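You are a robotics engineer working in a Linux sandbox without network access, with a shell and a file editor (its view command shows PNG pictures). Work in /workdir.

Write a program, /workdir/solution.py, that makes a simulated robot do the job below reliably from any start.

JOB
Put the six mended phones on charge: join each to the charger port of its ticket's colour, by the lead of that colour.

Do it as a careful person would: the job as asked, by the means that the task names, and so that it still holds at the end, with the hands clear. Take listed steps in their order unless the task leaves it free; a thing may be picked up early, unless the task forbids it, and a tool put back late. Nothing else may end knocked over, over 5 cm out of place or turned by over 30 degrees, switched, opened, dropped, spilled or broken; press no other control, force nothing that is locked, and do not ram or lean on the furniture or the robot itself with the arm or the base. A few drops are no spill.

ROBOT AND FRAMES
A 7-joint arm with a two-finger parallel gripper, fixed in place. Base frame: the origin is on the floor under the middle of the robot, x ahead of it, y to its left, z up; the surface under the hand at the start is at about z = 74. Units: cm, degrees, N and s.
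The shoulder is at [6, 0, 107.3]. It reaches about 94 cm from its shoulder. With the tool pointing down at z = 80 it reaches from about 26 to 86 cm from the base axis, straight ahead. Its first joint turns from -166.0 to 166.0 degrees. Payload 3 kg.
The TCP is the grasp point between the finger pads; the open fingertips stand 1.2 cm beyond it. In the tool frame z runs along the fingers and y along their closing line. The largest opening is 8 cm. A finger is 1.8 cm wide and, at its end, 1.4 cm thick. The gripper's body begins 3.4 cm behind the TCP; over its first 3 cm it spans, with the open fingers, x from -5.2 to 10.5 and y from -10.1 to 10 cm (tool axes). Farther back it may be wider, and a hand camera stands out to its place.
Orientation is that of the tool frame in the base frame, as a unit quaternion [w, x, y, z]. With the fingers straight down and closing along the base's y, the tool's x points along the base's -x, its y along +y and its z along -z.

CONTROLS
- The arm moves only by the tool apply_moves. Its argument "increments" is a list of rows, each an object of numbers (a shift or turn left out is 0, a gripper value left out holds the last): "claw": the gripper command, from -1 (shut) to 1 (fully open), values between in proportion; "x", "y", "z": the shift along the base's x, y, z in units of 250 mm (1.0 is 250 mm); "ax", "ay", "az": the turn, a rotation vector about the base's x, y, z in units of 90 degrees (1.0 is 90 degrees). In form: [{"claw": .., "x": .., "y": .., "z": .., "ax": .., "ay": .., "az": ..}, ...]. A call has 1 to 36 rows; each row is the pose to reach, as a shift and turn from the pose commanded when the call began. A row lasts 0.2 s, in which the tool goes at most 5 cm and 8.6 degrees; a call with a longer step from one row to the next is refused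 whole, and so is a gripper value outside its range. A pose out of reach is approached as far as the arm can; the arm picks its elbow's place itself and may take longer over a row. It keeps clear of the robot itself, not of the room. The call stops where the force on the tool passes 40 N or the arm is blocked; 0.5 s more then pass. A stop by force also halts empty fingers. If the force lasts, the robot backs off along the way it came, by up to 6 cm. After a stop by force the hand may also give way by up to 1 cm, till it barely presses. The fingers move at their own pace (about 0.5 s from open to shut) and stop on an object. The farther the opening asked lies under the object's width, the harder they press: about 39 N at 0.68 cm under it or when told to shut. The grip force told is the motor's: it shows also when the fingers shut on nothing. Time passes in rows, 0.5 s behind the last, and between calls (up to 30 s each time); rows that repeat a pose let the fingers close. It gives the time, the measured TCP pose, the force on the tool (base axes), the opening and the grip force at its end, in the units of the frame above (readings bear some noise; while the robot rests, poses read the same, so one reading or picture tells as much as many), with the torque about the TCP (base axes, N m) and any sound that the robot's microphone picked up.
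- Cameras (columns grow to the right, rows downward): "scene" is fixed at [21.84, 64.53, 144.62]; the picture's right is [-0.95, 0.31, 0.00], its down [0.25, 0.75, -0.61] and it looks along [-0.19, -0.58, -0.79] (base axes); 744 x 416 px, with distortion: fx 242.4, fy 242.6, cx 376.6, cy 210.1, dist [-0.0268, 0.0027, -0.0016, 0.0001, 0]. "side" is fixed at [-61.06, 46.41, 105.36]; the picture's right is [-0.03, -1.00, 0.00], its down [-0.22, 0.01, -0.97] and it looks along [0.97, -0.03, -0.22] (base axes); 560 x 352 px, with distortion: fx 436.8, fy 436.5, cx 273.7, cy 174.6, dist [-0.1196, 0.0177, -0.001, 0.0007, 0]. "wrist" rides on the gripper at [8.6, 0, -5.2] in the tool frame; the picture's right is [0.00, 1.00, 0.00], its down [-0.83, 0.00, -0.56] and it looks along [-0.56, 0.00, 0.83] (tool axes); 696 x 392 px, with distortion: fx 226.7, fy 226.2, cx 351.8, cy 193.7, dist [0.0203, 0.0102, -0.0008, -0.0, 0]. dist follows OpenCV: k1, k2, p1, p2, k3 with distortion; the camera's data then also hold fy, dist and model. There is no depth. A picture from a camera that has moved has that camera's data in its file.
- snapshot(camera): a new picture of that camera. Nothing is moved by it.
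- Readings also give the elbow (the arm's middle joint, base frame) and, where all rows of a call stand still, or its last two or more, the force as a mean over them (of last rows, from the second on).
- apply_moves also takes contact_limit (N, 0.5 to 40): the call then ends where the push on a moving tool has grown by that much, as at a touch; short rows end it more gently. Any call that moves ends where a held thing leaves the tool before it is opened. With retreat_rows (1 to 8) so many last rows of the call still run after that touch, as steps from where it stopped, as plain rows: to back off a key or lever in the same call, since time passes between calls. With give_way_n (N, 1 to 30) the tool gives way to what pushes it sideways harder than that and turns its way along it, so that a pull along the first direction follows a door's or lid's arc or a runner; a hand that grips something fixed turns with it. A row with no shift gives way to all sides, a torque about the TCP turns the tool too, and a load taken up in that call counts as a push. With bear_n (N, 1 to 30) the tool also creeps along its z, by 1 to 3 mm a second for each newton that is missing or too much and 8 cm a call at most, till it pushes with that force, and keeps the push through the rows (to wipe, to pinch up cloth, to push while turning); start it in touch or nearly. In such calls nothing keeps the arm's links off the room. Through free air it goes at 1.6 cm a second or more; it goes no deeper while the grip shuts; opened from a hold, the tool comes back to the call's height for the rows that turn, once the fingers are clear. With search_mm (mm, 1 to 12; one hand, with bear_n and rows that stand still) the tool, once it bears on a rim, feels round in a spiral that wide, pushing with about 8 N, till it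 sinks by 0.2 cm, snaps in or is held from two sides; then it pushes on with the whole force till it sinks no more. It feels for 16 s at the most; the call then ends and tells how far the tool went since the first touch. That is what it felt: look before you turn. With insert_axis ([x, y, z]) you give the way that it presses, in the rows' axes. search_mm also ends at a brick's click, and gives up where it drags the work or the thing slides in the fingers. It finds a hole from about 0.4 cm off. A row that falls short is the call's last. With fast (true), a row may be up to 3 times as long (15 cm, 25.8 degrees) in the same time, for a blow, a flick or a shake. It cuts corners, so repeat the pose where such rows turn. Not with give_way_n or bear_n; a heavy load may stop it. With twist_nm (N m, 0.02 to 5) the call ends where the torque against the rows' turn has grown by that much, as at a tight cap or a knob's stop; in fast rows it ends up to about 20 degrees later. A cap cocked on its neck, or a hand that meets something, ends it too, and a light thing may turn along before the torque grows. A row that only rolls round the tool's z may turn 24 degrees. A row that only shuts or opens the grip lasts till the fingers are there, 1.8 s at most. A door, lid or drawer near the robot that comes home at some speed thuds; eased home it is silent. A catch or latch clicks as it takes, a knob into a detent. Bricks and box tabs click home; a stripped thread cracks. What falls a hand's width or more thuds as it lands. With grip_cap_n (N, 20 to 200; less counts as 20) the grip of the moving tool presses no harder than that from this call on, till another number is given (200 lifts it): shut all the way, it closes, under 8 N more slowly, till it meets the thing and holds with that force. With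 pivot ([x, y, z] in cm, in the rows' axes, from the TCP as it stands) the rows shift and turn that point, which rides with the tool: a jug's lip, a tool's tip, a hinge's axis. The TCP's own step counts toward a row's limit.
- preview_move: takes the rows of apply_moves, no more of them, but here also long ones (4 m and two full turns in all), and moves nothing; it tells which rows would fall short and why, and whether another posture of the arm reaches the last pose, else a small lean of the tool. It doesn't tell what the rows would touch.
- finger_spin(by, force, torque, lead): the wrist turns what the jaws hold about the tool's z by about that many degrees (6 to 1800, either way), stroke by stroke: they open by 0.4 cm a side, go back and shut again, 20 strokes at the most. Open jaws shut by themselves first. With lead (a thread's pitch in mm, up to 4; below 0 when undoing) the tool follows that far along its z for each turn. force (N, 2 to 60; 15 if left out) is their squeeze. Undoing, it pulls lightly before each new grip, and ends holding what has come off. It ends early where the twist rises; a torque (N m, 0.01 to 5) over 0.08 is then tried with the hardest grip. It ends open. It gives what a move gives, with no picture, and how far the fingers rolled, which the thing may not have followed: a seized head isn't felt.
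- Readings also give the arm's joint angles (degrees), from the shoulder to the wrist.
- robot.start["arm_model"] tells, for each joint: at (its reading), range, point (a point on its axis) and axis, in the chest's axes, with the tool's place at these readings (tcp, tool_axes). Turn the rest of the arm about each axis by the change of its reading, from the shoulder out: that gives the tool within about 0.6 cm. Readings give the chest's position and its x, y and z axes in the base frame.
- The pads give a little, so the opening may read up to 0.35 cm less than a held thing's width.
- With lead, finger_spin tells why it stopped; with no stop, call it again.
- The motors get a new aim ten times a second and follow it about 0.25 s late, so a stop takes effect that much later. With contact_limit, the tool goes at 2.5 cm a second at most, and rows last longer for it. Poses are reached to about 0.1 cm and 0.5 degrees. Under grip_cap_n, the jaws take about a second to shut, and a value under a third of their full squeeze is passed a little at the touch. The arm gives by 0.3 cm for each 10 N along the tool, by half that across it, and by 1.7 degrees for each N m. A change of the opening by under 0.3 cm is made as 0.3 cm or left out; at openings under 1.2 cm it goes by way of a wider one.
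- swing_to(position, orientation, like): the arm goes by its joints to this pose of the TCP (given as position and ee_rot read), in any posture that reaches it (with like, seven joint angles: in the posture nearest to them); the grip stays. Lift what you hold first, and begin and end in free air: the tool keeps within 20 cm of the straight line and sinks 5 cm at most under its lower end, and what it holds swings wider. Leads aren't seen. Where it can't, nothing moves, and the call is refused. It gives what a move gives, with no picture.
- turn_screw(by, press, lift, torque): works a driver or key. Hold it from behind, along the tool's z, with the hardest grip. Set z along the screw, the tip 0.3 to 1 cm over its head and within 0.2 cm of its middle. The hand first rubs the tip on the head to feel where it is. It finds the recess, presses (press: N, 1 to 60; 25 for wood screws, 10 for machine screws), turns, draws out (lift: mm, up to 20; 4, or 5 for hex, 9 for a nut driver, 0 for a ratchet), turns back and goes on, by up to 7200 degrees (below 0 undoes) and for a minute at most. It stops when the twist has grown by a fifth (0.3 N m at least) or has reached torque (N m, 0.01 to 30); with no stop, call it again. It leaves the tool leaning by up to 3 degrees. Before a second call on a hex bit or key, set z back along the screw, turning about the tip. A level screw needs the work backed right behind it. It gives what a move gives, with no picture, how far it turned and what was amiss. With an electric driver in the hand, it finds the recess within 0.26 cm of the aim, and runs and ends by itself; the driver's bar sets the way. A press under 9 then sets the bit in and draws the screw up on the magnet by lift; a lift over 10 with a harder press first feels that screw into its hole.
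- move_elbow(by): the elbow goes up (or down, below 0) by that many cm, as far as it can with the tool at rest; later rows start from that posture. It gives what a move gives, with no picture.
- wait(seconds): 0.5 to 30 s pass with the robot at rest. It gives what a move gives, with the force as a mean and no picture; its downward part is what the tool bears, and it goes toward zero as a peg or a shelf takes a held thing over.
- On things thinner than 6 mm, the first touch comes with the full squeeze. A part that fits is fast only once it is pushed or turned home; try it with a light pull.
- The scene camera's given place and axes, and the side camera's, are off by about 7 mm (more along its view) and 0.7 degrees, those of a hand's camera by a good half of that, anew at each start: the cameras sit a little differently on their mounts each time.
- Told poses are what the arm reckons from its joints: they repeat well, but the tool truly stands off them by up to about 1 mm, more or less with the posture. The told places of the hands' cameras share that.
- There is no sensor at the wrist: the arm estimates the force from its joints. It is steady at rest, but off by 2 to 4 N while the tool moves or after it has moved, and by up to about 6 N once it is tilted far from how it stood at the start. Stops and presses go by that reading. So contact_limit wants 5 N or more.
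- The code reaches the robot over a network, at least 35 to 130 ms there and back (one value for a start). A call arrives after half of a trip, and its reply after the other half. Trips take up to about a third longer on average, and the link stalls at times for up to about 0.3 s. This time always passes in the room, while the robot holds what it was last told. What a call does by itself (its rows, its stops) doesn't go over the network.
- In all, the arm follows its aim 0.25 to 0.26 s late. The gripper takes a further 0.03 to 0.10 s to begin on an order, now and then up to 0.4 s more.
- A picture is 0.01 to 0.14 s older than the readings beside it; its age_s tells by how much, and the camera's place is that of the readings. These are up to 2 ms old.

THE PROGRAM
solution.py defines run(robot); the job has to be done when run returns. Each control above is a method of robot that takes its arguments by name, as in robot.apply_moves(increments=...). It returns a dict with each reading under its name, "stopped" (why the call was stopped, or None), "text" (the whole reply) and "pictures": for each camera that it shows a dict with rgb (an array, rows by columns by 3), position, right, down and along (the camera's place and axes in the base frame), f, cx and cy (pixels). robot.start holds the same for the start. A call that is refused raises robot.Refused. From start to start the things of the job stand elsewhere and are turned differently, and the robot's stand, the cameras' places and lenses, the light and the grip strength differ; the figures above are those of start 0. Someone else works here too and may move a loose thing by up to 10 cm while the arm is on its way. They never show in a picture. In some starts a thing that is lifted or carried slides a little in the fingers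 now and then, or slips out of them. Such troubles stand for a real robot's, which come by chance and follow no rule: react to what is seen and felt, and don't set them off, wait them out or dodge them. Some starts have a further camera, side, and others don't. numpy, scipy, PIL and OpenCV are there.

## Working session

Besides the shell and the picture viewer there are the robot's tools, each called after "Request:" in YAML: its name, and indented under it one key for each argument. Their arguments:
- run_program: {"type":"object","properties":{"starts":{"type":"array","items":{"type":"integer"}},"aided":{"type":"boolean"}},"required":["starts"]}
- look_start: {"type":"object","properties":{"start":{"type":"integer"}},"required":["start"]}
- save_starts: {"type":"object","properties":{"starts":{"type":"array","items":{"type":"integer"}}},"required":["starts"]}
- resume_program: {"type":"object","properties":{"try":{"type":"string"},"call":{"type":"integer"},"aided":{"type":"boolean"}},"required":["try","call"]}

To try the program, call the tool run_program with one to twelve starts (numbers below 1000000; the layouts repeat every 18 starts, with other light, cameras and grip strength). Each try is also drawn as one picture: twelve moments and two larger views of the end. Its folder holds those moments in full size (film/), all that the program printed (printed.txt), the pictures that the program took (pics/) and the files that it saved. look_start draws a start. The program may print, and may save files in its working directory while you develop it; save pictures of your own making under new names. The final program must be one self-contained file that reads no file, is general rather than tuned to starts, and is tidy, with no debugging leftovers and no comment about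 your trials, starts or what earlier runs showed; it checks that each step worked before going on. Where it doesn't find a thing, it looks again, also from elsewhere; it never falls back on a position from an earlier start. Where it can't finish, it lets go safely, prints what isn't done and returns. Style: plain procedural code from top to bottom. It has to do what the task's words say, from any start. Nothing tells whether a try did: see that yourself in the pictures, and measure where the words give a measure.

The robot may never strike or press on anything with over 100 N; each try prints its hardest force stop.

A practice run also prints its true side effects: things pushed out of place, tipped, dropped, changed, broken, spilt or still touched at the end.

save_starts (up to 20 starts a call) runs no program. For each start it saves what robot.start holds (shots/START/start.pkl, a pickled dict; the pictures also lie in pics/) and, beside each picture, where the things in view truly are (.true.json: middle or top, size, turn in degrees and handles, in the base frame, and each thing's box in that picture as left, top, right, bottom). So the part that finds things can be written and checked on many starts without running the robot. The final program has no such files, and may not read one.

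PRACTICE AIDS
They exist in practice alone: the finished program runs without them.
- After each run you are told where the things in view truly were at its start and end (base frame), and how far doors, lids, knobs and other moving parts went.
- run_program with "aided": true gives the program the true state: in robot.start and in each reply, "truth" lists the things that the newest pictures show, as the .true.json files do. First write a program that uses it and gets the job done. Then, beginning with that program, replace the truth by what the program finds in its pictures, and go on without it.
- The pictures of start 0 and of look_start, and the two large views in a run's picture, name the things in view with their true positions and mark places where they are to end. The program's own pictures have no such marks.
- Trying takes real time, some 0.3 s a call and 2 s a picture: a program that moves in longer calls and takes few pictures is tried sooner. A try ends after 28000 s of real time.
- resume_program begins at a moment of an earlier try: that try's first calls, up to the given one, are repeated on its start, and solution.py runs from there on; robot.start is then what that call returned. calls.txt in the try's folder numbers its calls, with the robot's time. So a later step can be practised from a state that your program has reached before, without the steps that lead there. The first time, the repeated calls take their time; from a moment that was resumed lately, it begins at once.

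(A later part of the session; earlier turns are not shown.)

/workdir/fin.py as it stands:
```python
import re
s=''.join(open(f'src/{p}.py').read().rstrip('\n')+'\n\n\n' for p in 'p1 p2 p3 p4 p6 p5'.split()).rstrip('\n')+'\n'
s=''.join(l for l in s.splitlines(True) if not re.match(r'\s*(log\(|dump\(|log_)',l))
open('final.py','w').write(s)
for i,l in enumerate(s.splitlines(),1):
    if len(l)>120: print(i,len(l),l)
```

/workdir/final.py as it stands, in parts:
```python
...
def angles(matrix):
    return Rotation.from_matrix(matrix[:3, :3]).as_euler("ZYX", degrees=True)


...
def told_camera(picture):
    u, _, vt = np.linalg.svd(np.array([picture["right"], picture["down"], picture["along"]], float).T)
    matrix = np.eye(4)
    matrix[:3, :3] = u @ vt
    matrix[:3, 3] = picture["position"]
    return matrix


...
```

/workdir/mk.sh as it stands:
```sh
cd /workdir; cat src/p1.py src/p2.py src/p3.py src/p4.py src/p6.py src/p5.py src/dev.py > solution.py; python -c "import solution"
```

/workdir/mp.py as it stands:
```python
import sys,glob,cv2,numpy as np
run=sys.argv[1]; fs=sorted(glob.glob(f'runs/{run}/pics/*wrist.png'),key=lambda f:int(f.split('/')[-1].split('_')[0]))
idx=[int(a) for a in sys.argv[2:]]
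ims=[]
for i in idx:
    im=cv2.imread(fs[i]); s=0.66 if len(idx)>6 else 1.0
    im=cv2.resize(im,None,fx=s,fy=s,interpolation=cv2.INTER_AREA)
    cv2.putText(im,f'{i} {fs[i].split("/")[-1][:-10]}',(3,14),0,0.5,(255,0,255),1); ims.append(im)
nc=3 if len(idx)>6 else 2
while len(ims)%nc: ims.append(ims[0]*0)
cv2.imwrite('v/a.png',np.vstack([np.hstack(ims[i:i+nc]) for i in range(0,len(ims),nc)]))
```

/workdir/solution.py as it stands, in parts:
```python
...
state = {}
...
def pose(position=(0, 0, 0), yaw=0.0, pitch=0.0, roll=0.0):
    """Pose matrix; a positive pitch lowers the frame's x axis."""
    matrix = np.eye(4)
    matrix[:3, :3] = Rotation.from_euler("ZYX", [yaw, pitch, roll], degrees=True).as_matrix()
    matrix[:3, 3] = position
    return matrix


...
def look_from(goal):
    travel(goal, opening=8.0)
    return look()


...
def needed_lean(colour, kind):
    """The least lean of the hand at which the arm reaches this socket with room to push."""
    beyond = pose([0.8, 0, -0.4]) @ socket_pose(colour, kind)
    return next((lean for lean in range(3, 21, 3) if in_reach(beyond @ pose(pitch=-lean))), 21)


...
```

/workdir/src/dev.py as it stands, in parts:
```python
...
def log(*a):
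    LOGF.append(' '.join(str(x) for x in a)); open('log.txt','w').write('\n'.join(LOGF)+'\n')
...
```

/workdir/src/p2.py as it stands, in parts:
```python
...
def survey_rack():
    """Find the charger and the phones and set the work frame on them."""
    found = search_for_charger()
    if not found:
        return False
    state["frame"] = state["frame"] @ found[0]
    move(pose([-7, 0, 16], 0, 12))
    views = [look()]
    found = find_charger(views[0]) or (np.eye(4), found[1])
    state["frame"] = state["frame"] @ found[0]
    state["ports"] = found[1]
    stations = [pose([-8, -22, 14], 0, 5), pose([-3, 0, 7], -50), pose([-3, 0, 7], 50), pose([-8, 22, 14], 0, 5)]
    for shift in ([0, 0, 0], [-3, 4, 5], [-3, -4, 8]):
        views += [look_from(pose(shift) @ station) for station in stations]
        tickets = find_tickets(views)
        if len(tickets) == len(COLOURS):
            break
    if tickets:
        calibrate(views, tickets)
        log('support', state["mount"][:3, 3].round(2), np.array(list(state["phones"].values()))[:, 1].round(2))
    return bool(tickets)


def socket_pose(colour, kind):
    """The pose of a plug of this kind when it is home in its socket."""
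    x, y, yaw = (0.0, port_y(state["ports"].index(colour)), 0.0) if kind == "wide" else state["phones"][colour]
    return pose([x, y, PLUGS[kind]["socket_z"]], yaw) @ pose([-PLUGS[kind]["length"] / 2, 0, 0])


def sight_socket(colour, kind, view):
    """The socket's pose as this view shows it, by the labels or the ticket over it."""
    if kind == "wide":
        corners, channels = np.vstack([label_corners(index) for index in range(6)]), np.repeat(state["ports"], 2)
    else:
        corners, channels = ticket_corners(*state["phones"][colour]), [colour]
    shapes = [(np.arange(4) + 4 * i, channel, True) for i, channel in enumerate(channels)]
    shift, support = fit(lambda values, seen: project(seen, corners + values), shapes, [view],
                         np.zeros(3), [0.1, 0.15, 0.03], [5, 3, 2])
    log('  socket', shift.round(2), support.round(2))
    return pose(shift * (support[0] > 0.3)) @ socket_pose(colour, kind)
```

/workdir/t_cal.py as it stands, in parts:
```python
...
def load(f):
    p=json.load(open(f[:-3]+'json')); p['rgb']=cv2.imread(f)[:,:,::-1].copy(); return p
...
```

```bash
cd /workdir; python - <<'E'
import glob,json,numpy as np,pickle
import final as F
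run='runs/042_start3112'
mount=pickle.load(open('runs/037_start444/w010.pkl','rb'))['state']['told_mount']
fr=pickle.load(open('runs/043_start3112/w010.pkl','rb'))['state']['frame']
calls=[l.split() for l in open(run+'/calls.txt')]
snaps=[(int(c[0]),float(c[1])) for c in calls if c[-1]=='snapshot']
fs=sorted(glob.glob(run+'/pics/*wrist.png'),key=lambda f:int(f.split('/')[-1].split('_')[0]))
print(len(fs),len(snaps),[f.split('/')[-1] for f in glob.glob(run+'/pics/*') if 'wrist' not in f])
for f,(n,t),(n2,t2) in zip(fs[1:],snaps,snaps[1:]+[(0,0)]):
    h=np.linalg.inv(fr)@F.told_camera(json.load(open(f[:-3]+'json')))@np.linalg.inv(mount)
    if h[2,3]<5.5: print(f.split('/')[-1],n,t,h[:3,3].round(1),F.angles(h).round(),' '.join(f'{float(b[1])-float(a[1]):.1f}' for a,b in zip(calls[n-1:n2-1],calls[n:n2]) if b[-1]=='apply_moves'))
E
sed -n 415,428p runs/043_start3112/log.txt | cut -c1-300; sed -n 524,538p runs/043_start3112/log.txt | cut -c1-400
```

```text
177 176 ['000_scene.png', '000_scene.json', '000_side.json', '000_side.png']
065_wrist.png 54 82.7 [-5.6  4.6  3.3] [ 0. -3. -0.] 1.7 1.7 1.2 0.9 1.0 0.9 1.0 0.9 0.9 1.0 0.9 0.9 1.0 0.9 1.2 1.1 1.8 0.9 3.1 3.1
133_wrist.png 114 149.2 [ -5.5 -23.5   3.7] [-0. -3.  0.] 1.8 1.7 1.2 0.9 0.9 1.0 0.9 1.0 0.9 1.0 0.9 0.9 1.2 1.1 1.7 0.9 3.1 3.1
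260_wrist.png 230 276.2 [-5.8 23.7  3.6] [ 0. -4.  0.] 1.8 1.6 1.1 1.0 0.9 0.9 1.0 0.9 0.9 1.0 0.9 1.0 0.9 0.9 1.2 1.3 2.0 0.9 3.1 3.0
327_wrist.png 293 353.8 [-5.5  7.7  3.4] [-0. -3.  0.] 2.5 1.7 1.2 0.9 0.9 1.0 0.9 1.0 0.9 0.9 1.0 0.9 1.0 0.9 1.0 1.1 2.0 1.7 1.0 3.0 2.9
455_wrist.png 415 506.0 [-5.5 -7.7  3.6] [-0. -4.  0.] 1.8 1.7 1.2 0.9 1.0 0.9 0.9 1.0 0.9 1.0 0.9 0.9 1.0 0.9 0.9 1.2 1.1 2.0 0.9 3.1 3.2
529_wrist.png 486 594.0 [ -5.6 -14.9   3.8] [-0. -3.  0.] 1.7 1.6 1.1 0.9 1.0 0.9 1.0 0.9 0.9 1.0 0.9 0.9 1.0 0.9 1.2 1.3 1.9 0.9 3.1 3.1
768_wrist.png 719 857.1 [-5.6 -4.7  3.5] [-0. -3.  0.] 1.6 1.6 1.1 0.9 1.0 0.9 1.0 0.9 0.9 1.0 0.9 1.0 0.9 0.9 1.0 1.1 1.2 1.9 1.0 3.1 3.2
834_wrist.png 783 925.9 [ -5.5 -32.    3.7] [ 0. -3. -0.] 1.7 1.7 1.2 0.9 1.0 0.9 1.0 0.9 0.9 1.0 0.9 0.9 1.2 1.3 1.9 1.0 3.2 3.1
951_wrist.png 898 1056.3 [-5.6 14.9  3.6] [-0. -3.  0.] 1.9 1.8 1.1 0.9 1.0 0.9 0.9 1.0 1.0 0.9 0.9 1.0 1.1 1.4 1.9 1.1 2.9 2.9
1015_wrist.png 960 1137.7 [-5.6 -1.7  3.3] [-0. -3.  0.] 1.6 1.8 1.1 1.0 0.9 0.9 1.0 0.9 1.0 0.9 0.9 1.0 0.9 1.0 0.9 1.1 1.2 1.9 0.9 3.2 3.1
1140_wrist.png 1083 1259.6 [-5.5 32.3  4. ] [ -0. -15.   0.] 2.5 1.6 1.1 1.0 0.9 0.9 1.0 0.9 1.0 0.9 0.9 1.0 0.9 0.9 1.1 1.2 3.0
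1159_wrist.png 1102 1280.6 [-5.6 32.3  4. ] [ -0. -15.   0.] 1.8 1.7 1.1 1.0 0.9 1.0 0.9 0.9 1.0 0.9 0.9 1.0 0.9 1.2 1.9 1.8 0.9 2.5 2.4 2.3
1229_wrist.png 1171 1355.1 [-5.6  1.5  3.5] [-0. -9. -0.] 1.7 1.6 1.1 0.9 1.0 0.9 0.9 1.0 0.9 1.0 0.9 0.9 1.0 0.9 1.2 1.1 1.7 0.9 3.1 3.1
  costs {'y': 290.0}
57 slim yellow plug of 1 [-21.1  14.3   0.3] [-90.   0.   0.] t 3539.8 [w453] [w454]
  inspect [-21.08  14.54   0.56] [-91.  -1.  -3.] [0.89 0.79] 0.78 [1.68, 1.76, 1.46, 1.71, 1.73]
  plan {'cost': 0.04, 'hold': 0.3, 'opening': 2.11, 'entry': 0.3, 'gap': 2.11, 'side': 0.15, 'squeeze': 200.0, 'draw_back': 0.0} way -1.0 [w455] [w456] [w457] [w458] [w459]
  UW -29 25
  costs {'y': 300.0}
58 slim yellow plug of 1 [-21.1  14.7   0.3] [-90.   0.   0.] t 3578.3 [w460] [w461]
  UW 37 -1
  inspect [-21.08  14.93   0.63] [-92.   0.  -3.] [0.92 0.79] 0.76 [1.71, 1.7, 1.3, 1.6, 1.68]
  plan {'cost': 0.22, 'hold': 0.3, 'opening': 2.11, 'entry': 0.75, 'gap': 2.11, 'side': 0.15, 'squeeze': 200.0, 'draw_back': 0.0} way -1.0
  STOP stopped in row 1: the force on the tool passed its limit at 40 N (the readings are from after the stop); the commanded pose is now the measured one [-21.04  15.19   0.31] [-21.07  15.24   0.33] [-0.4  2.2  0.8] [w462] [w463] [w464] [w465] [w466]
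  costs {'y': 310.0}
59 slim yellow plug of 1 [-21.1  14.9   0.3] [-90.   0.   0.] t 3616.2 [w467] [w468]
  inspect [-21.09  15.13   0.57] [-94.   0.  -1.] [0.89 0.76] 0.75 [1.65, 1.75, 1.12, 1.71, 1.65]
  plan {'cost': 10.03, 'hold': -0.3, 'opening': 1.78, 'entry': 1.25, 'gap': 1.78, 'side': -0.15, 'squeeze': 200.0, 'draw_back': -0.0} way 1.0 [w584] [w585]
  drag plans [78.1, 101.2, 118.7] 8.0 [w586]
  held [ 0.42  0.   -0.01] [ 0.  17.8  0. ] -> [0.53 0.   0.11] [ 0.2 13.4  0.1] [0.52] cov 0.0 1.15
  socket [ 0.01 -0.    0.01] [0.25]
  STOP None [-1.84 32.79  2.24] [-0.67 32.4   2.39] [-27.3  -1.1   1.1]
  push False [ 1.   1.8 -1.7] [-0.27  0.4  -0.15] -0.75:0.79:[2,0,1] -0.6:0.67:[0,0,-1] -0.45:0.51:[2,1,-2] -0.3:0.35:[2,1,-1] -0.15:0.27:[5,0,0] 0.0:0.27:[10,1,-1] 0.15:0.27:[15,2,-2] 0.3:0.27:[19,4,-2] 0.45:0.28:[25,4,-3] 0.6:0.28:[28,3,-2] 0.75:0.26:[28,3,-3] 0.9:0.27:[28,3,-3] [w587]
  held [0.53 0.   0.11] [ 0.2 13.4  0.1] -> [0.35 0.01 0.16] [ 0.2 14.4  0. ] [0.51] cov 0.0 1.15
  socket [ 0.02 -0.    0.01] [0.15]
  STOP stopped in row 2: the force on the tool passed its limit at 40 N (the readings are from after the stop); the commanded pose is now the measured one [-1.19 32.35  2.27] [-0.62 32.39  2.38] [-10.7  -7.    3.6]
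  push False [ 1.8  0.4 -0. ] [ 0.18 -0.04 -0.1 ] -0.75:0.81:[2,-1,0] -0.6:0.67:[1,-1,0] -0.45:0.54:[2,0,1] -0.3:0.36:[3,-1,4] -0.15:0.21:[3,-1,2] 0.0:0.04:[2,0,2] 0.15:-0.1:[3,-2,1] 0.3:-0.18:[7,1,0] 0.45:-0.18:[15,8,-3] 0.6:-0.18:[23,13,-5] 0.75:-0.18:[12,7,-4] [w588]
  held [0.35 0.01 0.16] [ 0.2 14.4  0. ] -> [0.31 0.01 0.2 ] [-0.  14.7 -0. ] [0.47] cov 0.0 1.15
  socket [0.   0.05 0.  ] [0.03]
  push False [0.6 1.8 0.4] [-0.49  0.3  -0.12] -0.75:0.77:[0,0,0] -0.6:0.64:[2,-1,2] -0.45:0.48:[2,-1,1] -0.3:0.49:[6,0,0] -0.15:0.49:[13,2,-2] 0.0:0.49:[17,4,-4] 0.15:0.5:[22,6,-3] 0.3:0.49:[27,7,-4]
  put down [-7.  -1.6  0. ] [w589] [w590] [w591] [w592] [w593]
  costs {'y': 470.0}
```

```bash
cd /workdir; cp -r src old/src_042; python - <<'E'
p='src/p2.py'; s=open(p).read()
s=s.replace('''        log('support', state["mount"][:3, 3].round(2), np.array(list(state["phones"].values()))[:, 1].round(2))
    return bool(tickets)
''','''        log('support', state["mount"][:3, 3].round(2), np.array(list(state["phones"].values()))[:, 1].round(2))
        sight_phones()
        log('support', state["mount"][:3, 3].round(2), np.array(list(state["phones"].values()))[:, 1].round(2))
    return bool(tickets)
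''')
s=s.replace('''    return pose(shift * (support[0] > 0.3)) @ socket_pose(colour, kind)
''','''    return pose(shift * (support[0] > 0.3)) @ socket_pose(colour, kind)


def sight_phones():
    """Correct each phone's place along the rack by a look through the open fingers, leaned as for plugging in."""
    for colour, phone in sorted(state["phones"].items(), key=lambda it: -it[1][1]):
        socket = socket_pose(colour, "slim")
        view = look_from(pose([-3.0, 0, 4.0]) @ socket @ pose(pitch=-needed_lean(colour, "slim")))
        phone[1] += (sight_socket(colour, "slim", view) - socket)[1, 3]
''')
open(p,'w').write(s)
E
sh mk.sh; cat >> solution.py <<'E'


def join_leads():
    pass
E
python -c "import solution"
```

```text
(no output)
```

Request:
run_program:
  starts: [3112,3049,1095,2015,1011,3197,3134,2009]

```text
start 3112: the program ran to its end; ended at 34 s after 37 calls; force stops 0; side effects: none; picture: runs/044_start3112/film.png
truly, at the start (base frame, cm): yellow lead middle [15.5, 50.6, 74.2]; wide yellow plug middle [21.8, 61.3, 74.4], turned -43.0 degrees; slim yellow plug middle [25.6, 57.8, 74.3], turned -43.0 degrees; red lead middle [-1.1, 69.5, 74.3]; wide red plug middle [6.7, 79.1, 74.4], turned -48.0 degrees; slim red plug middle [9.8, 75.4, 74.3], turned -51.0 degrees; green lead middle [22.1, 34.2, 74.3]; wide green plug middle [30.7, 42.3, 74.4], turned -62.0 degrees; slim green plug middle [34.0, 39.0, 74.3], turned -56.0 degrees; purple lead middle [4.9, 65.3, 74.2]; wide purple plug middle [16.7, 69.3, 74.4], turned -80.0 degrees; slim purple plug middle [17.2, 64.2, 74.3], turned -84.0 degrees; orange lead middle [42.5, 23.7, 74.2]; wide orange plug middle [43.2, 36.1, 74.4], turned -15.0 degrees; slim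 orange plug middle [48.2, 34.8, 74.3], turned -15.0 degrees; blue lead middle [20.8, 38.4, 74.3]
truly, at the end (base frame, cm): yellow lead middle [15.5, 50.6, 74.2]; wide yellow plug middle [21.8, 61.3, 74.4], turned -43.0 degrees; slim yellow plug middle [25.6, 57.8, 74.3], turned -43.0 degrees; red lead middle [-1.1, 69.5, 74.3]; wide red plug middle [6.7, 79.1, 74.4], turned -48.0 degrees; slim red plug middle [9.8, 75.4, 74.3], turned -51.0 degrees; green lead middle [22.1, 34.2, 74.3]; wide green plug middle [30.7, 42.3, 74.4], turned -62.0 degrees; slim green plug middle [34.0, 39.0, 74.3], turned -56.0 degrees; purple lead middle [4.9, 65.3, 74.2]; wide purple plug middle [16.7, 69.3, 74.4], turned -80.0 degrees; slim purple plug middle [17.2, 64.2, 74.3], turned -84.0 degrees; orange lead middle [42.5, 23.7, 74.2]; wide orange plug middle [43.2, 36.1, 74.4], turned -15.0 degrees; slim orange plug middle [48.2, 34.8, 74.3], turned -15.0 degrees; blue lead middle [20.8, 38.4, 74.3]
Not done: the wide red plug is not in its socket.
Not done: the slim red plug is not in its socket.
Not done: the wide orange plug is not in its socket.
Not done: the slim orange plug is not in its socket.
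Not done: the wide yellow plug is not in its socket.
Not done: the slim yellow plug is not in its socket.
Not done: the wide green plug is not in its socket.
Not done: the slim green plug is not in its socket.
Not done: the wide blue plug is not in its socket.
Not done: the slim blue plug is not in its socket.
Not done: the wide purple plug is not in its socket.
Not done: the slim purple plug is not in its socket.

start 3049: the program ran to its end; ended at 58 s after 48 calls; force stops 0; side effects: none; picture: runs/044_start3049/film.png
truly, at the start (base frame, cm): yellow lead middle [19.7, 51.7, 74.2]; wide yellow plug middle [20.2, 64.2, 74.4], turned -14.0 degrees; slim yellow plug middle [25.2, 62.8, 74.3], turned -14.0 degrees; red lead middle [-3.8, 54.3, 74.1]; wide red plug middle [2.2, 65.4, 74.4], turned -40.0 degrees; slim red plug middle [5.6, 61.9, 74.4], turned -38.0 degrees; green lead middle [28.2, 31.3, 74.2]; wide green plug middle [34.0, 42.1, 74.4], turned -48.0 degrees; slim green plug middle [38.3, 38.9, 74.3], turned -42.0 degrees; purple lead middle [6.1, 63.7, 74.2]; wide purple plug middle [13.0, 74.0, 74.4], turned -45.0 degrees; slim purple plug middle [16.5, 70.2, 74.3], turned -45.0 degrees; orange lead middle [34.0, 18.1, 74.1]; wide orange plug middle [38.8, 29.6, 74.4], turned -34.0 degrees; slim orange plug middle [43.0, 26.7, 74.3], turned -34.0 degrees; blue lead middle [29.8, 40.0, 74.3]
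truly, at the end (base frame, cm): yellow lead middle [19.7, 51.7, 74.2]; wide yellow plug middle [20.2, 64.2, 74.4], turned -14.0 degrees; slim yellow plug middle [25.2, 62.8, 74.3], turned -14.0 degrees; red lead middle [-3.8, 54.3, 74.1]; wide red plug middle [2.2, 65.4, 74.4], turned -40.0 degrees; slim red plug middle [5.6, 61.9, 74.4], turned -38.0 degrees; green lead middle [28.2, 31.3, 74.2]; wide green plug middle [34.0, 42.1, 74.4], turned -48.0 degrees; slim green plug middle [38.3, 38.9, 74.3], turned -42.0 degrees; purple lead middle [6.1, 63.7, 74.2]; wide purple plug middle [13.0, 74.0, 74.4], turned -45.0 degrees; slim purple plug middle [16.5, 70.2, 74.3], turned -45.0 degrees; orange lead middle [34.0, 18.1, 74.1]; wide orange plug middle [38.8, 29.6, 74.4], turned -34.0 degrees; slim orange plug middle [43.0, 26.7, 74.3], turned -34.0 degrees; blue lead middle [29.8, 40.0, 74.3]
Not done: the wide red plug is not in its socket.
Not done: the slim red plug is not in its socket.
Not done: the wide orange plug is not in its socket.
Not done: the slim orange plug is not in its socket.
Not done: the wide yellow plug is not in its socket.
Not done: the slim yellow plug is not in its socket.
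Not done: the wide green plug is not in its socket.
Not done: the slim green plug is not in its socket.
Not done: the wide blue plug is not in its socket.
Not done: the slim blue plug is not in its socket.
Not done: the wide purple plug is not in its socket.
Not done: the slim purple plug is not in its socket.

start 1095: the program ran to its end; ended at 35 s after 33 calls; force stops 0; side effects: none; picture: runs/044_start1095/film.png
truly, at the start (base frame, cm): yellow lead middle [15.7, 50.2, 74.2]; wide yellow plug middle [25.8, 57.5, 74.4], turned -66.0 degrees; slim yellow plug middle [27.9, 52.7, 74.3], turned -66.0 degrees; red lead middle [-2.0, 58.8, 74.3]; wide red plug middle [2.5, 70.4, 74.4], turned -34.0 degrees; slim red plug middle [6.7, 67.6, 74.4], turned -35.0 degrees; green lead middle [29.0, 24.2, 74.2]; wide green plug middle [34.0, 36.9, 74.4], turned -29.0 degrees; slim green plug middle [36.6, 32.0, 74.4], turned -27.0 degrees; purple lead middle [5.4, 60.2, 74.3]; wide purple plug middle [16.6, 65.7, 74.4], turned -75.0 degrees; slim purple plug middle [17.7, 60.6, 74.3], turned -76.0 degrees; orange lead middle [35.6, 21.5, 74.2]; wide orange plug middle [42.9, 31.5, 74.4], turned -44.0 degrees; slim orange plug middle [46.4, 27.7, 74.3], turned -49.0 degrees; blue lead middle [29.2, 35.8, 74.2]
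truly, at the end (base frame, cm): yellow lead middle [15.7, 50.2, 74.2]; wide yellow plug middle [25.8, 57.5, 74.4], turned -66.0 degrees; slim yellow plug middle [27.9, 52.7, 74.3], turned -66.0 degrees; red lead middle [-2.0, 58.8, 74.3]; wide red plug middle [2.5, 70.4, 74.4], turned -34.0 degrees; slim red plug middle [6.7, 67.6, 74.4], turned -35.0 degrees; green lead middle [29.0, 24.2, 74.2]; wide green plug middle [34.0, 36.9, 74.4], turned -29.0 degrees; slim green plug middle [36.6, 32.0, 74.4], turned -27.0 degrees; purple lead middle [5.4, 60.2, 74.3]; wide purple plug middle [16.6, 65.7, 74.4], turned -75.0 degrees; slim purple plug middle [17.7, 60.6, 74.3], turned -76.0 degrees; orange lead middle [35.6, 21.5, 74.2]; wide orange plug middle [42.9, 31.5, 74.4], turned -44.0 degrees; slim orange plug middle [46.4, 27.7, 74.3], turned -49.0 degrees; blue lead middle [29.2, 35.8, 74.2]
Not done: the wide red plug is not in its socket.
Not done: the slim red plug is not in its socket.
Not done: the wide orange plug is not in its socket.
Not done: the slim orange plug is not in its socket.
Not done: the wide yellow plug is not in its socket.
Not done: the slim yellow plug is not in its socket.
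Not done: the wide green plug is not in its socket.
Not done: the slim green plug is not in its socket.
Not done: the wide blue plug is not in its socket.
Not done: the slim blue plug is not in its socket.
Not done: the wide purple plug is not in its socket.
Not done: the slim purple plug is not in its socket.

start 2015: the program ran to its end; ended at 36 s after 33 calls; force stops 0; side effects: none; picture: runs/044_start2015/film.png
truly, at the start (base frame, cm): yellow lead middle [24.6, 40.5, 74.3]; wide yellow plug middle [33.9, 48.7, 74.4], turned -60.0 degrees; slim yellow plug middle [36.4, 44.2, 74.3], turned -62.0 degrees; red lead middle [9.3, 61.7, 74.2]; wide red plug middle [15.2, 72.6, 74.4], turned -41.0 degrees; slim red plug middle [19.1, 69.2, 74.3], turned -41.0 degrees; green lead middle [48.8, 16.8, 74.4]; wide green plug middle [48.9, 29.6, 74.4], turned -15.0 degrees; slim green plug middle [53.9, 27.6, 74.4], turned -10.0 degrees; purple lead middle [16.3, 41.7, 74.3]; wide purple plug middle [19.1, 54.3, 74.4], turned -22.0 degrees; slim purple plug middle [22.8, 51.6, 74.3], turned -23.0 degrees; orange lead middle [49.5, 19.2, 74.3]; wide orange plug middle [59.3, 26.8, 74.4], turned -59.0 degrees; slim orange plug middle [61.6, 22.2, 74.3], turned -64.0 degrees; blue lead middle [33.2, 28.8, 74.2]
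truly, at the end (base frame, cm): yellow lead middle [24.6, 40.5, 74.3]; wide yellow plug middle [33.9, 48.7, 74.4], turned -60.0 degrees; slim yellow plug middle [36.4, 44.2, 74.3], turned -62.0 degrees; red lead middle [9.3, 61.7, 74.2]; wide red plug middle [15.2, 72.6, 74.4], turned -41.0 degrees; slim red plug middle [19.1, 69.2, 74.3], turned -41.0 degrees; green lead middle [48.8, 16.8, 74.4]; wide green plug middle [48.9, 29.6, 74.4], turned -15.0 degrees; slim green plug middle [53.9, 27.6, 74.4], turned -10.0 degrees; purple lead middle [16.3, 41.7, 74.3]; wide purple plug middle [19.1, 54.3, 74.4], turned -22.0 degrees; slim purple plug middle [22.8, 51.6, 74.3], turned -23.0 degrees; orange lead middle [49.5, 19.2, 74.3]; wide orange plug middle [59.3, 26.8, 74.4], turned -59.0 degrees; slim orange plug middle [61.6, 22.2, 74.3], turned -64.0 degrees; blue lead middle [33.2, 28.8, 74.2]
Not done: the wide red plug is not in its socket.
Not done: the slim red plug is not in its socket.
Not done: the wide orange plug is not in its socket.
Not done: the slim orange plug is not in its socket.
Not done: the wide yellow plug is not in its socket.
Not done: the slim yellow plug is not in its socket.
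Not done: the wide green plug is not in its socket.
Not done: the slim green plug is not in its socket.
Not done: the wide blue plug is not in its socket.
Not done: the slim blue plug is not in its socket.
Not done: the wide purple plug is not in its socket.
Not done: the slim purple plug is not in its socket.

start 1011: the program ran to its end; ended at 33 s after 33 calls; force stops 0; side effects: none; picture: runs/044_start1011/film.png
truly, at the start (base frame, cm): yellow lead middle [12.7, 51.3, 74.2]; wide yellow plug middle [22.6, 59.4, 74.4], turned -59.0 degrees; slim yellow plug middle [24.0, 54.8, 74.3], turned -63.0 degrees; red lead middle [5.9, 63.0, 74.3]; wide red plug middle [5.7, 75.5, 74.4], turned -11.0 degrees; slim red plug middle [10.7, 74.4, 74.3], turned -12.0 degrees; green lead middle [34.5, 25.6, 74.2]; wide green plug middle [37.4, 37.6, 74.4], turned -26.0 degrees; slim green plug middle [42.1, 35.3, 74.3], turned -26.0 degrees; purple lead middle [8.3, 57.1, 74.3]; wide purple plug middle [15.5, 67.2, 74.4], turned -44.0 degrees; slim purple plug middle [19.0, 63.4, 74.3], turned -48.0 degrees; orange lead middle [42.9, 23.6, 74.2]; wide orange plug middle [47.9, 34.9, 74.4], turned -36.0 degrees; slim orange plug middle [52.1, 31.9, 74.3], turned -36.0 degrees; blue lead middle [20.5, 47.1, 74.2]
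truly, at the end (base frame, cm): yellow lead middle [12.7, 51.3, 74.2]; wide yellow plug middle [22.6, 59.4, 74.4], turned -59.0 degrees; slim yellow plug middle [24.0, 54.8, 74.3], turned -63.0 degrees; red lead middle [5.9, 63.0, 74.3]; wide red plug middle [5.7, 75.5, 74.4], turned -11.0 degrees; slim red plug middle [10.7, 74.4, 74.3], turned -12.0 degrees; green lead middle [34.5, 25.6, 74.2]; wide green plug middle [37.4, 37.6, 74.4], turned -26.0 degrees; slim green plug middle [42.1, 35.3, 74.3], turned -26.0 degrees; purple lead middle [8.3, 57.1, 74.3]; wide purple plug middle [15.5, 67.2, 74.4], turned -44.0 degrees; slim purple plug middle [19.0, 63.4, 74.3], turned -48.0 degrees; orange lead middle [42.9, 23.6, 74.2]; wide orange plug middle [47.9, 34.9, 74.4], turned -36.0 degrees; slim orange plug middle [52.1, 31.9, 74.3], turned -36.0 degrees; blue lead middle [20.5, 47.1, 74.2]
Not done: the wide red plug is not in its socket.
Not done: the slim red plug is not in its socket.
Not done: the wide orange plug is not in its socket.
Not done: the slim orange plug is not in its socket.
Not done: the wide yellow plug is not in its socket.
Not done: the slim yellow plug is not in its socket.
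Not done: the wide green plug is not in its socket.
Not done: the slim green plug is not in its socket.
Not done: the wide blue plug is not in its socket.
Not done: the slim blue plug is not in its socket.
Not done: the wide purple plug is not in its socket.
Not done: the slim purple plug is not in its socket.

start 3197: the program ran to its end; ended at 34 s after 34 calls; force stops 0; side effects: none; picture: runs/044_start3197/film.png
truly, at the start (base frame, cm): yellow lead middle [30.7, 44.0, 74.2]; wide yellow plug middle [32.9, 55.0, 74.4], turned -6.0 degrees; slim yellow plug middle [38.1, 54.5, 74.3], turned -6.0 degrees; red lead middle [6.3, 50.7, 74.0]; wide red plug middle [12.9, 61.2, 74.4], turned -44.0 degrees; slim red plug middle [16.6, 57.5, 74.3], turned -44.0 degrees; green lead middle [41.1, 24.4, 74.2]; wide green plug middle [45.8, 35.9, 74.4], turned -34.0 degrees; slim green plug middle [50.1, 32.9, 74.3], turned -34.0 degrees; purple lead middle [14.1, 57.4, 74.3]; wide purple plug middle [23.0, 66.6, 74.4], turned -68.0 degrees; slim purple plug middle [24.9, 61.7, 74.3], turned -68.0 degrees; orange lead middle [53.7, 21.1, 74.2]; wide orange plug middle [61.4, 30.8, 74.4], turned -51.0 degrees; slim orange plug middle [64.7, 26.7, 74.3], turned -51.0 degrees; blue lead middle [32.1, 35.9, 74.2]
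truly, at the end (base frame, cm): yellow lead middle [30.7, 44.0, 74.2]; wide yellow plug middle [32.9, 55.0, 74.4], turned -6.0 degrees; slim yellow plug middle [38.1, 54.5, 74.3], turned -6.0 degrees; red lead middle [6.3, 50.7, 74.0]; wide red plug middle [12.9, 61.2, 74.4], turned -44.0 degrees; slim red plug middle [16.6, 57.5, 74.3], turned -44.0 degrees; green lead middle [41.1, 24.4, 74.2]; wide green plug middle [45.8, 35.9, 74.4], turned -34.0 degrees; slim green plug middle [50.1, 32.9, 74.3], turned -34.0 degrees; purple lead middle [14.1, 57.4, 74.3]; wide purple plug middle [23.0, 66.6, 74.4], turned -68.0 degrees; slim purple plug middle [24.9, 61.7, 74.3], turned -68.0 degrees; orange lead middle [53.7, 21.1, 74.2]; wide orange plug middle [61.4, 30.8, 74.4], turned -51.0 degrees; slim orange plug middle [64.7, 26.7, 74.3], turned -51.0 degrees; blue lead middle [32.1, 35.9, 74.2]
Not done: the wide red plug is not in its socket.
Not done: the slim red plug is not in its socket.
Not done: the wide orange plug is not in its socket.
Not done: the slim orange plug is not in its socket.
Not done: the wide yellow plug is not in its socket.
Not done: the slim yellow plug is not in its socket.
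Not done: the wide green plug is not in its socket.
Not done: the slim green plug is not in its socket.
Not done: the wide blue plug is not in its socket.
Not done: the slim blue plug is not in its socket.
Not done: the wide purple plug is not in its socket.
Not done: the slim purple plug is not in its socket.

start 3134: the program ran to its end; ended at 37 s after 33 calls; force stops 0; side effects: none; picture: runs/044_start3134/film.png
truly, at the start (base frame, cm): yellow lead middle [19.7, 44.1, 74.3]; wide yellow plug middle [19.8, 56.5, 74.4], turned -13.0 degrees; slim yellow plug middle [24.9, 55.3, 74.3], turned -11.0 degrees; red lead middle [-4.8, 66.0, 74.4]; wide red plug middle [-1.6, 77.5, 74.4], turned -35.0 degrees; slim red plug middle [3.6, 75.8, 74.3], turned -31.0 degrees; green lead middle [30.1, 31.3, 74.2]; wide green plug middle [37.3, 41.4, 74.4], turned -48.0 degrees; slim green plug middle [40.8, 37.5, 74.3], turned -48.0 degrees; purple lead middle [-3.4, 61.4, 74.2]; wide purple plug middle [7.0, 68.6, 74.4], turned -67.0 degrees; slim purple plug middle [8.5, 63.5, 74.3], turned -65.0 degrees; orange lead middle [46.9, 16.1, 74.2]; wide orange plug middle [46.5, 28.6, 74.4], turned -10.0 degrees; slim orange plug middle [51.7, 27.6, 74.3], turned -10.0 degrees; blue lead middle [18.8, 41.5, 74.4]
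truly, at the end (base frame, cm): yellow lead middle [19.7, 44.1, 74.3]; wide yellow plug middle [19.8, 56.5, 74.4], turned -13.0 degrees; slim yellow plug middle [24.9, 55.3, 74.3], turned -11.0 degrees; red lead middle [-4.8, 66.0, 74.4]; wide red plug middle [-1.6, 77.5, 74.4], turned -35.0 degrees; slim red plug middle [3.6, 75.8, 74.3], turned -31.0 degrees; green lead middle [30.1, 31.3, 74.2]; wide green plug middle [37.3, 41.4, 74.4], turned -48.0 degrees; slim green plug middle [40.8, 37.5, 74.3], turned -48.0 degrees; purple lead middle [-3.4, 61.4, 74.2]; wide purple plug middle [7.0, 68.6, 74.4], turned -67.0 degrees; slim purple plug middle [8.5, 63.5, 74.3], turned -65.0 degrees; orange lead middle [46.9, 16.1, 74.2]; wide orange plug middle [46.5, 28.6, 74.4], turned -10.0 degrees; slim orange plug middle [51.7, 27.6, 74.3], turned -10.0 degrees; blue lead middle [18.8, 41.5, 74.4]
Not done: the wide red plug is not in its socket.
Not done: the slim red plug is not in its socket.
Not done: the wide orange plug is not in its socket.
Not done: the slim orange plug is not in its socket.
Not done: the wide yellow plug is not in its socket.
Not done: the slim yellow plug is not in its socket.
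Not done: the wide green plug is not in its socket.
Not done: the slim green plug is not in its socket.
Not done: the wide blue plug is not in its socket.
Not done: the slim blue plug is not in its socket.
Not done: the wide purple plug is not in its socket.
Not done: the slim purple plug is not in its socket.

start 2009: the program ran to its end; ended at 36 s after 34 calls; force stops 0; side effects: none; picture: runs/044_start2009/film.png
truly, at the start (base frame, cm): yellow lead middle [30.6, 44.0, 74.2]; wide yellow plug middle [32.9, 55.1, 74.4], turned -6.0 degrees; slim yellow plug middle [38.1, 54.5, 74.3], turned -6.0 degrees; red lead middle [6.3, 50.7, 74.0]; wide red plug middle [12.9, 61.2, 74.4], turned -44.0 degrees; slim red plug middle [16.6, 57.5, 74.3], turned -44.0 degrees; green lead middle [41.1, 24.4, 74.2]; wide green plug middle [45.8, 35.9, 74.4], turned -34.0 degrees; slim green plug middle [50.1, 32.9, 74.3], turned -34.0 degrees; purple lead middle [14.0, 57.4, 74.3]; wide purple plug middle [23.0, 66.6, 74.4], turned -68.0 degrees; slim purple plug middle [24.9, 61.7, 74.3], turned -68.0 degrees; orange lead middle [53.7, 21.1, 74.2]; wide orange plug middle [61.4, 30.8, 74.4], turned -51.0 degrees; slim orange plug middle [64.7, 26.8, 74.3], turned -51.0 degrees; blue lead middle [32.1, 35.9, 74.2]
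truly, at the end (base frame, cm): yellow lead middle [30.6, 44.0, 74.2]; wide yellow plug middle [32.9, 55.1, 74.4], turned -6.0 degrees; slim yellow plug middle [38.1, 54.5, 74.3], turned -6.0 degrees; red lead middle [6.3, 50.7, 74.0]; wide red plug middle [12.9, 61.2, 74.4], turned -44.0 degrees; slim red plug middle [16.6, 57.5, 74.3], turned -44.0 degrees; green lead middle [41.1, 24.4, 74.2]; wide green plug middle [45.8, 35.9, 74.4], turned -34.0 degrees; slim green plug middle [50.1, 32.9, 74.3], turned -34.0 degrees; purple lead middle [14.0, 57.4, 74.3]; wide purple plug middle [23.0, 66.6, 74.4], turned -68.0 degrees; slim purple plug middle [24.9, 61.7, 74.3], turned -68.0 degrees; orange lead middle [53.7, 21.1, 74.2]; wide orange plug middle [61.4, 30.8, 74.4], turned -51.0 degrees; slim orange plug middle [64.7, 26.8, 74.3], turned -51.0 degrees; blue lead middle [32.1, 35.9, 74.2]
Not done: the wide red plug is not in its socket.
Not done: the slim red plug is not in its socket.
Not done: the wide orange plug is not in its socket.
Not done: the slim orange plug is not in its socket.
Not done: the wide yellow plug is not in its socket.
Not done: the slim yellow plug is not in its socket.
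Not done: the wide green plug is not in its socket.
Not done: the slim green plug is not in its socket.
Not done: the wide blue plug is not in its socket.
Not done: the slim blue plug is not in its socket.
Not done: the wide purple plug is not in its socket.
Not done: the slim purple plug is not in its socket.
```

```bash
cd /workdir; python fin.py; python flake.py final.py; cp final.py solution.py; for d in runs/044*; do echo $d; cut -c1-120 $d/log.txt | tr '\n' ' ' | sed 's/  */ /g; s/socket//g'; echo; done; python mp.py 044_start3112 7 8 11 12
```

```text
unused globals ['run']
move UNDEFINED {'rest', 'opening', 'step'}
{'phones', 'mistaken', 'wall', 'misses', 'span', 'robot', 'mount', 'home', 'reading', 'ports', 'told_mount', 'goes', 'tries', 'edge', 'on_top', 'aim_in_base', 'frame'}
runs/044_start1011
support [-8.55 0.02 6.52] [ 23.62 -23.64 32.26 15.04 -32.24 -14.98] [w7]  [ 0. -0.08 -0. ] [1.] [w8]  [-0.05 -0.07 -0.02] [1.] [w9]  [-0.02 -0.06 -0.01] [1.] [w10]  [-0.03 -0. -0.01] [1.] [w11]  [-0.01 0.06 -0.01] [1.] [w12]  [-0.01 0.05 -0.01] [1.] support [-8.55 0.02 6.52] [ 23.56 -23.58 32.18 14.98 -32.19 -14.99] home 0 t 32.5 
runs/044_start1095
support [-9.11 -0.2 7.28] [ 23.56 -23.58 32.1 15.02 -32.15 -14.98] [w7]  [-0.06 0.08 -0.01] [1.] [w8]  [0.02 0.06 0.01] [1.] [w9]  [-0.01 -0.01 -0.01] [1.] [w10]  [0.05 0.03 0.01] [1.] [w11]  [0.05 0.02 0.01] [1.] [w12]  [ 0.01 -0.01 0. ] [1.] support [-9.11 -0.2 7.28] [ 23.63 -23.56 32.19 15.02 -32.16 -14.95] home 0 t 34.5 
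runs/044_start2009
support [-8.35 -0.32 6.12] [ 23.61 -23.64 32.21 14.99 -32.22 -15.01] [w7]  [ 0.05 -0.03 0.01] [1.] [w8]  [-0. -0.02 -0.01] [1.] [w9]  [0.05 0.03 0. ] [1.] [w10]  [0.05 0.01 0.01] [1.] [w11]  [ 0.04 -0.01 0.01] [1.] [w12]  [ 0.02 -0.02 0. ] [1.] support [-8.35 -0.32 6.12] [ 23.59 -23.66 32.18 15.02 -32.24 -15. ] home 0 t 35.6 
runs/044_start2015
support [-9.05 0.2 6.69] [ 23.55 -23.56 32.13 14.97 -32.12 -14.98] [w7]  [ 0.02 0.05 -0.01] [1.] [w8]  [0.03 0.03 0. ] [1.] [w9]  [-0. 0. -0.01] [1.] [w10]  [-0. -0.02 -0. ] [1.] [w11]  [ 0.04 -0.03 -0. ] [1.] [w12]  [ 0.04 -0.05 -0. ] [1.] support [-9.05 0.2 6.69] [ 23.59 -23.59 32.18 14.98 -32.17 -15. ] home 0 t 35.5 
runs/044_start3049
 UW -44 1 support [-8.39 0.04 6.39] [ 23.67 -23.59 32.35 14.99 -32.19 -14.99] [w12]  [ 0. -0.11 -0. ] [0.98] [w13]  [ 0.02 -0.04 -0. ] [1.] [w14]  [-0.05 0.02 -0.02] [1.] [w15]  [0.01 0.03 0. ] [1.] [w16]  [ 0. -0.03 0. ] [1.] [w17]  [-0.01 -0.02 -0. ] [1.] support [-8.39 0.04 6.39] [ 23.63 -23.63 32.24 15.01 -32.21 -14.97] home 0 t 58.3 
runs/044_start3112
support [-8.28 0.13 6.4 ] [ 23.64 -23.58 32.3 15. -32.16 -14.99] [w7]  [-0.03 -0.09 -0.01] [1.] [w8]  [-0.02 -0.04 -0.01] [1.] [w9]  [-0.01 0.01 -0.01] [1.] [w10]  [-0. -0.01 -0.01] [1.] [w11]  [ 0.05 0.04 -0. ] [1.] [w12]  [ 0.03 0.04 -0.01] [1.] support [-8.28 0.13 6.4 ] [ 23.6 -23.54 32.2 15.01 -32.12 -15.01] home 0 t 33.8 
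runs/044_start3134
support [-8.6 0.13 6.44] [ 23.62 -23.62 32.23 15.03 -32.23 -15.01] [w7]  [ 0.03 -0.02 -0.01] [1.] [w8]  [ 0.07 -0. -0. ] [1.] [w9]  [ 0.06 -0.01 -0.01] [1.] [w10]  [ 0.04 0.01 -0.01] [1.] [w11]  [ 0.07 -0.01 -0. ] [1.] [w12]  [ 0.06 -0.02 -0. ] [1.] support [-8.6 0.13 6.44] [ 23.62 -23.63 32.21 15.02 -32.25 -15. ] home 0 t 36.5 
runs/044_start3197
support [-8.02 -0.18 6.22] [ 23.61 -23.63 32.26 14.98 -32.22 -14.96] [w7]  [ 0.01 -0.04 -0.01] [1.] [w8]  [ 0.02 -0. -0.01] [1.] [w9]  [ 0.02 0.06 -0.01] [1.] [w10]  [ 0.03 -0.05 -0.01] [1.] [w11]  [ 0.05 0.03 -0.01] [1.] [w12]  [ 0.06 0.02 -0.01] [1.] support [-8.02 -0.18 6.22] [ 23.61 -23.6 32.22 15.04 -32.2 -15. ] home 0 t 34.0 
```

View /workdir/v/a.png

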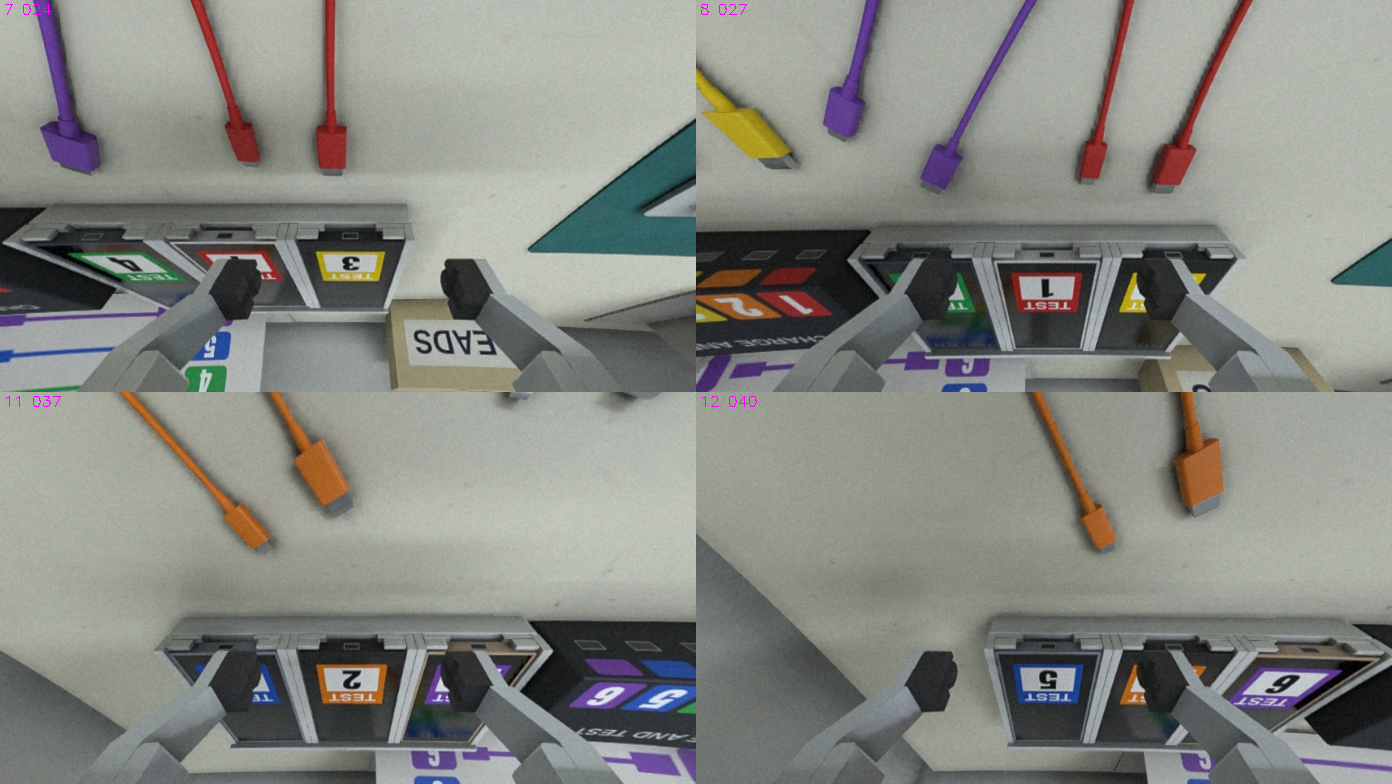

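```bash
cd /workdir; diff old/final_042.py solution.py; cp final.py old/final_045.py; python -c "
for s in (4012,4016,4032,4053,4074,4095,4116,4137,4147,4166,4180,4205): print(s,s%18,end='; ')"
```

```text
478a479
>         sight_phones()
497a499,506
> 
> 
> def sight_phones():
>     """Correct each phone's place along the rack by a look through the open fingers, leaned as for plugging in."""
>     for colour, phone in sorted(state["phones"].items(), key=lambda it: -it[1][1]):
>         socket = socket_pose(colour, "slim")
>         view = look_from(pose([-3.0, 0, 4.0]) @ socket @ pose(pitch=-needed_lean(colour, "slim")))
>         phone[1] += (sight_socket(colour, "slim", view) - socket)[1, 3]
4012 16; 4016 2; 4032 0; 4053 3; 4074 6; 4095 9; 4116 12; 4137 15; 4147 7; 4166 8; 4180 4; 4205 11; 
```

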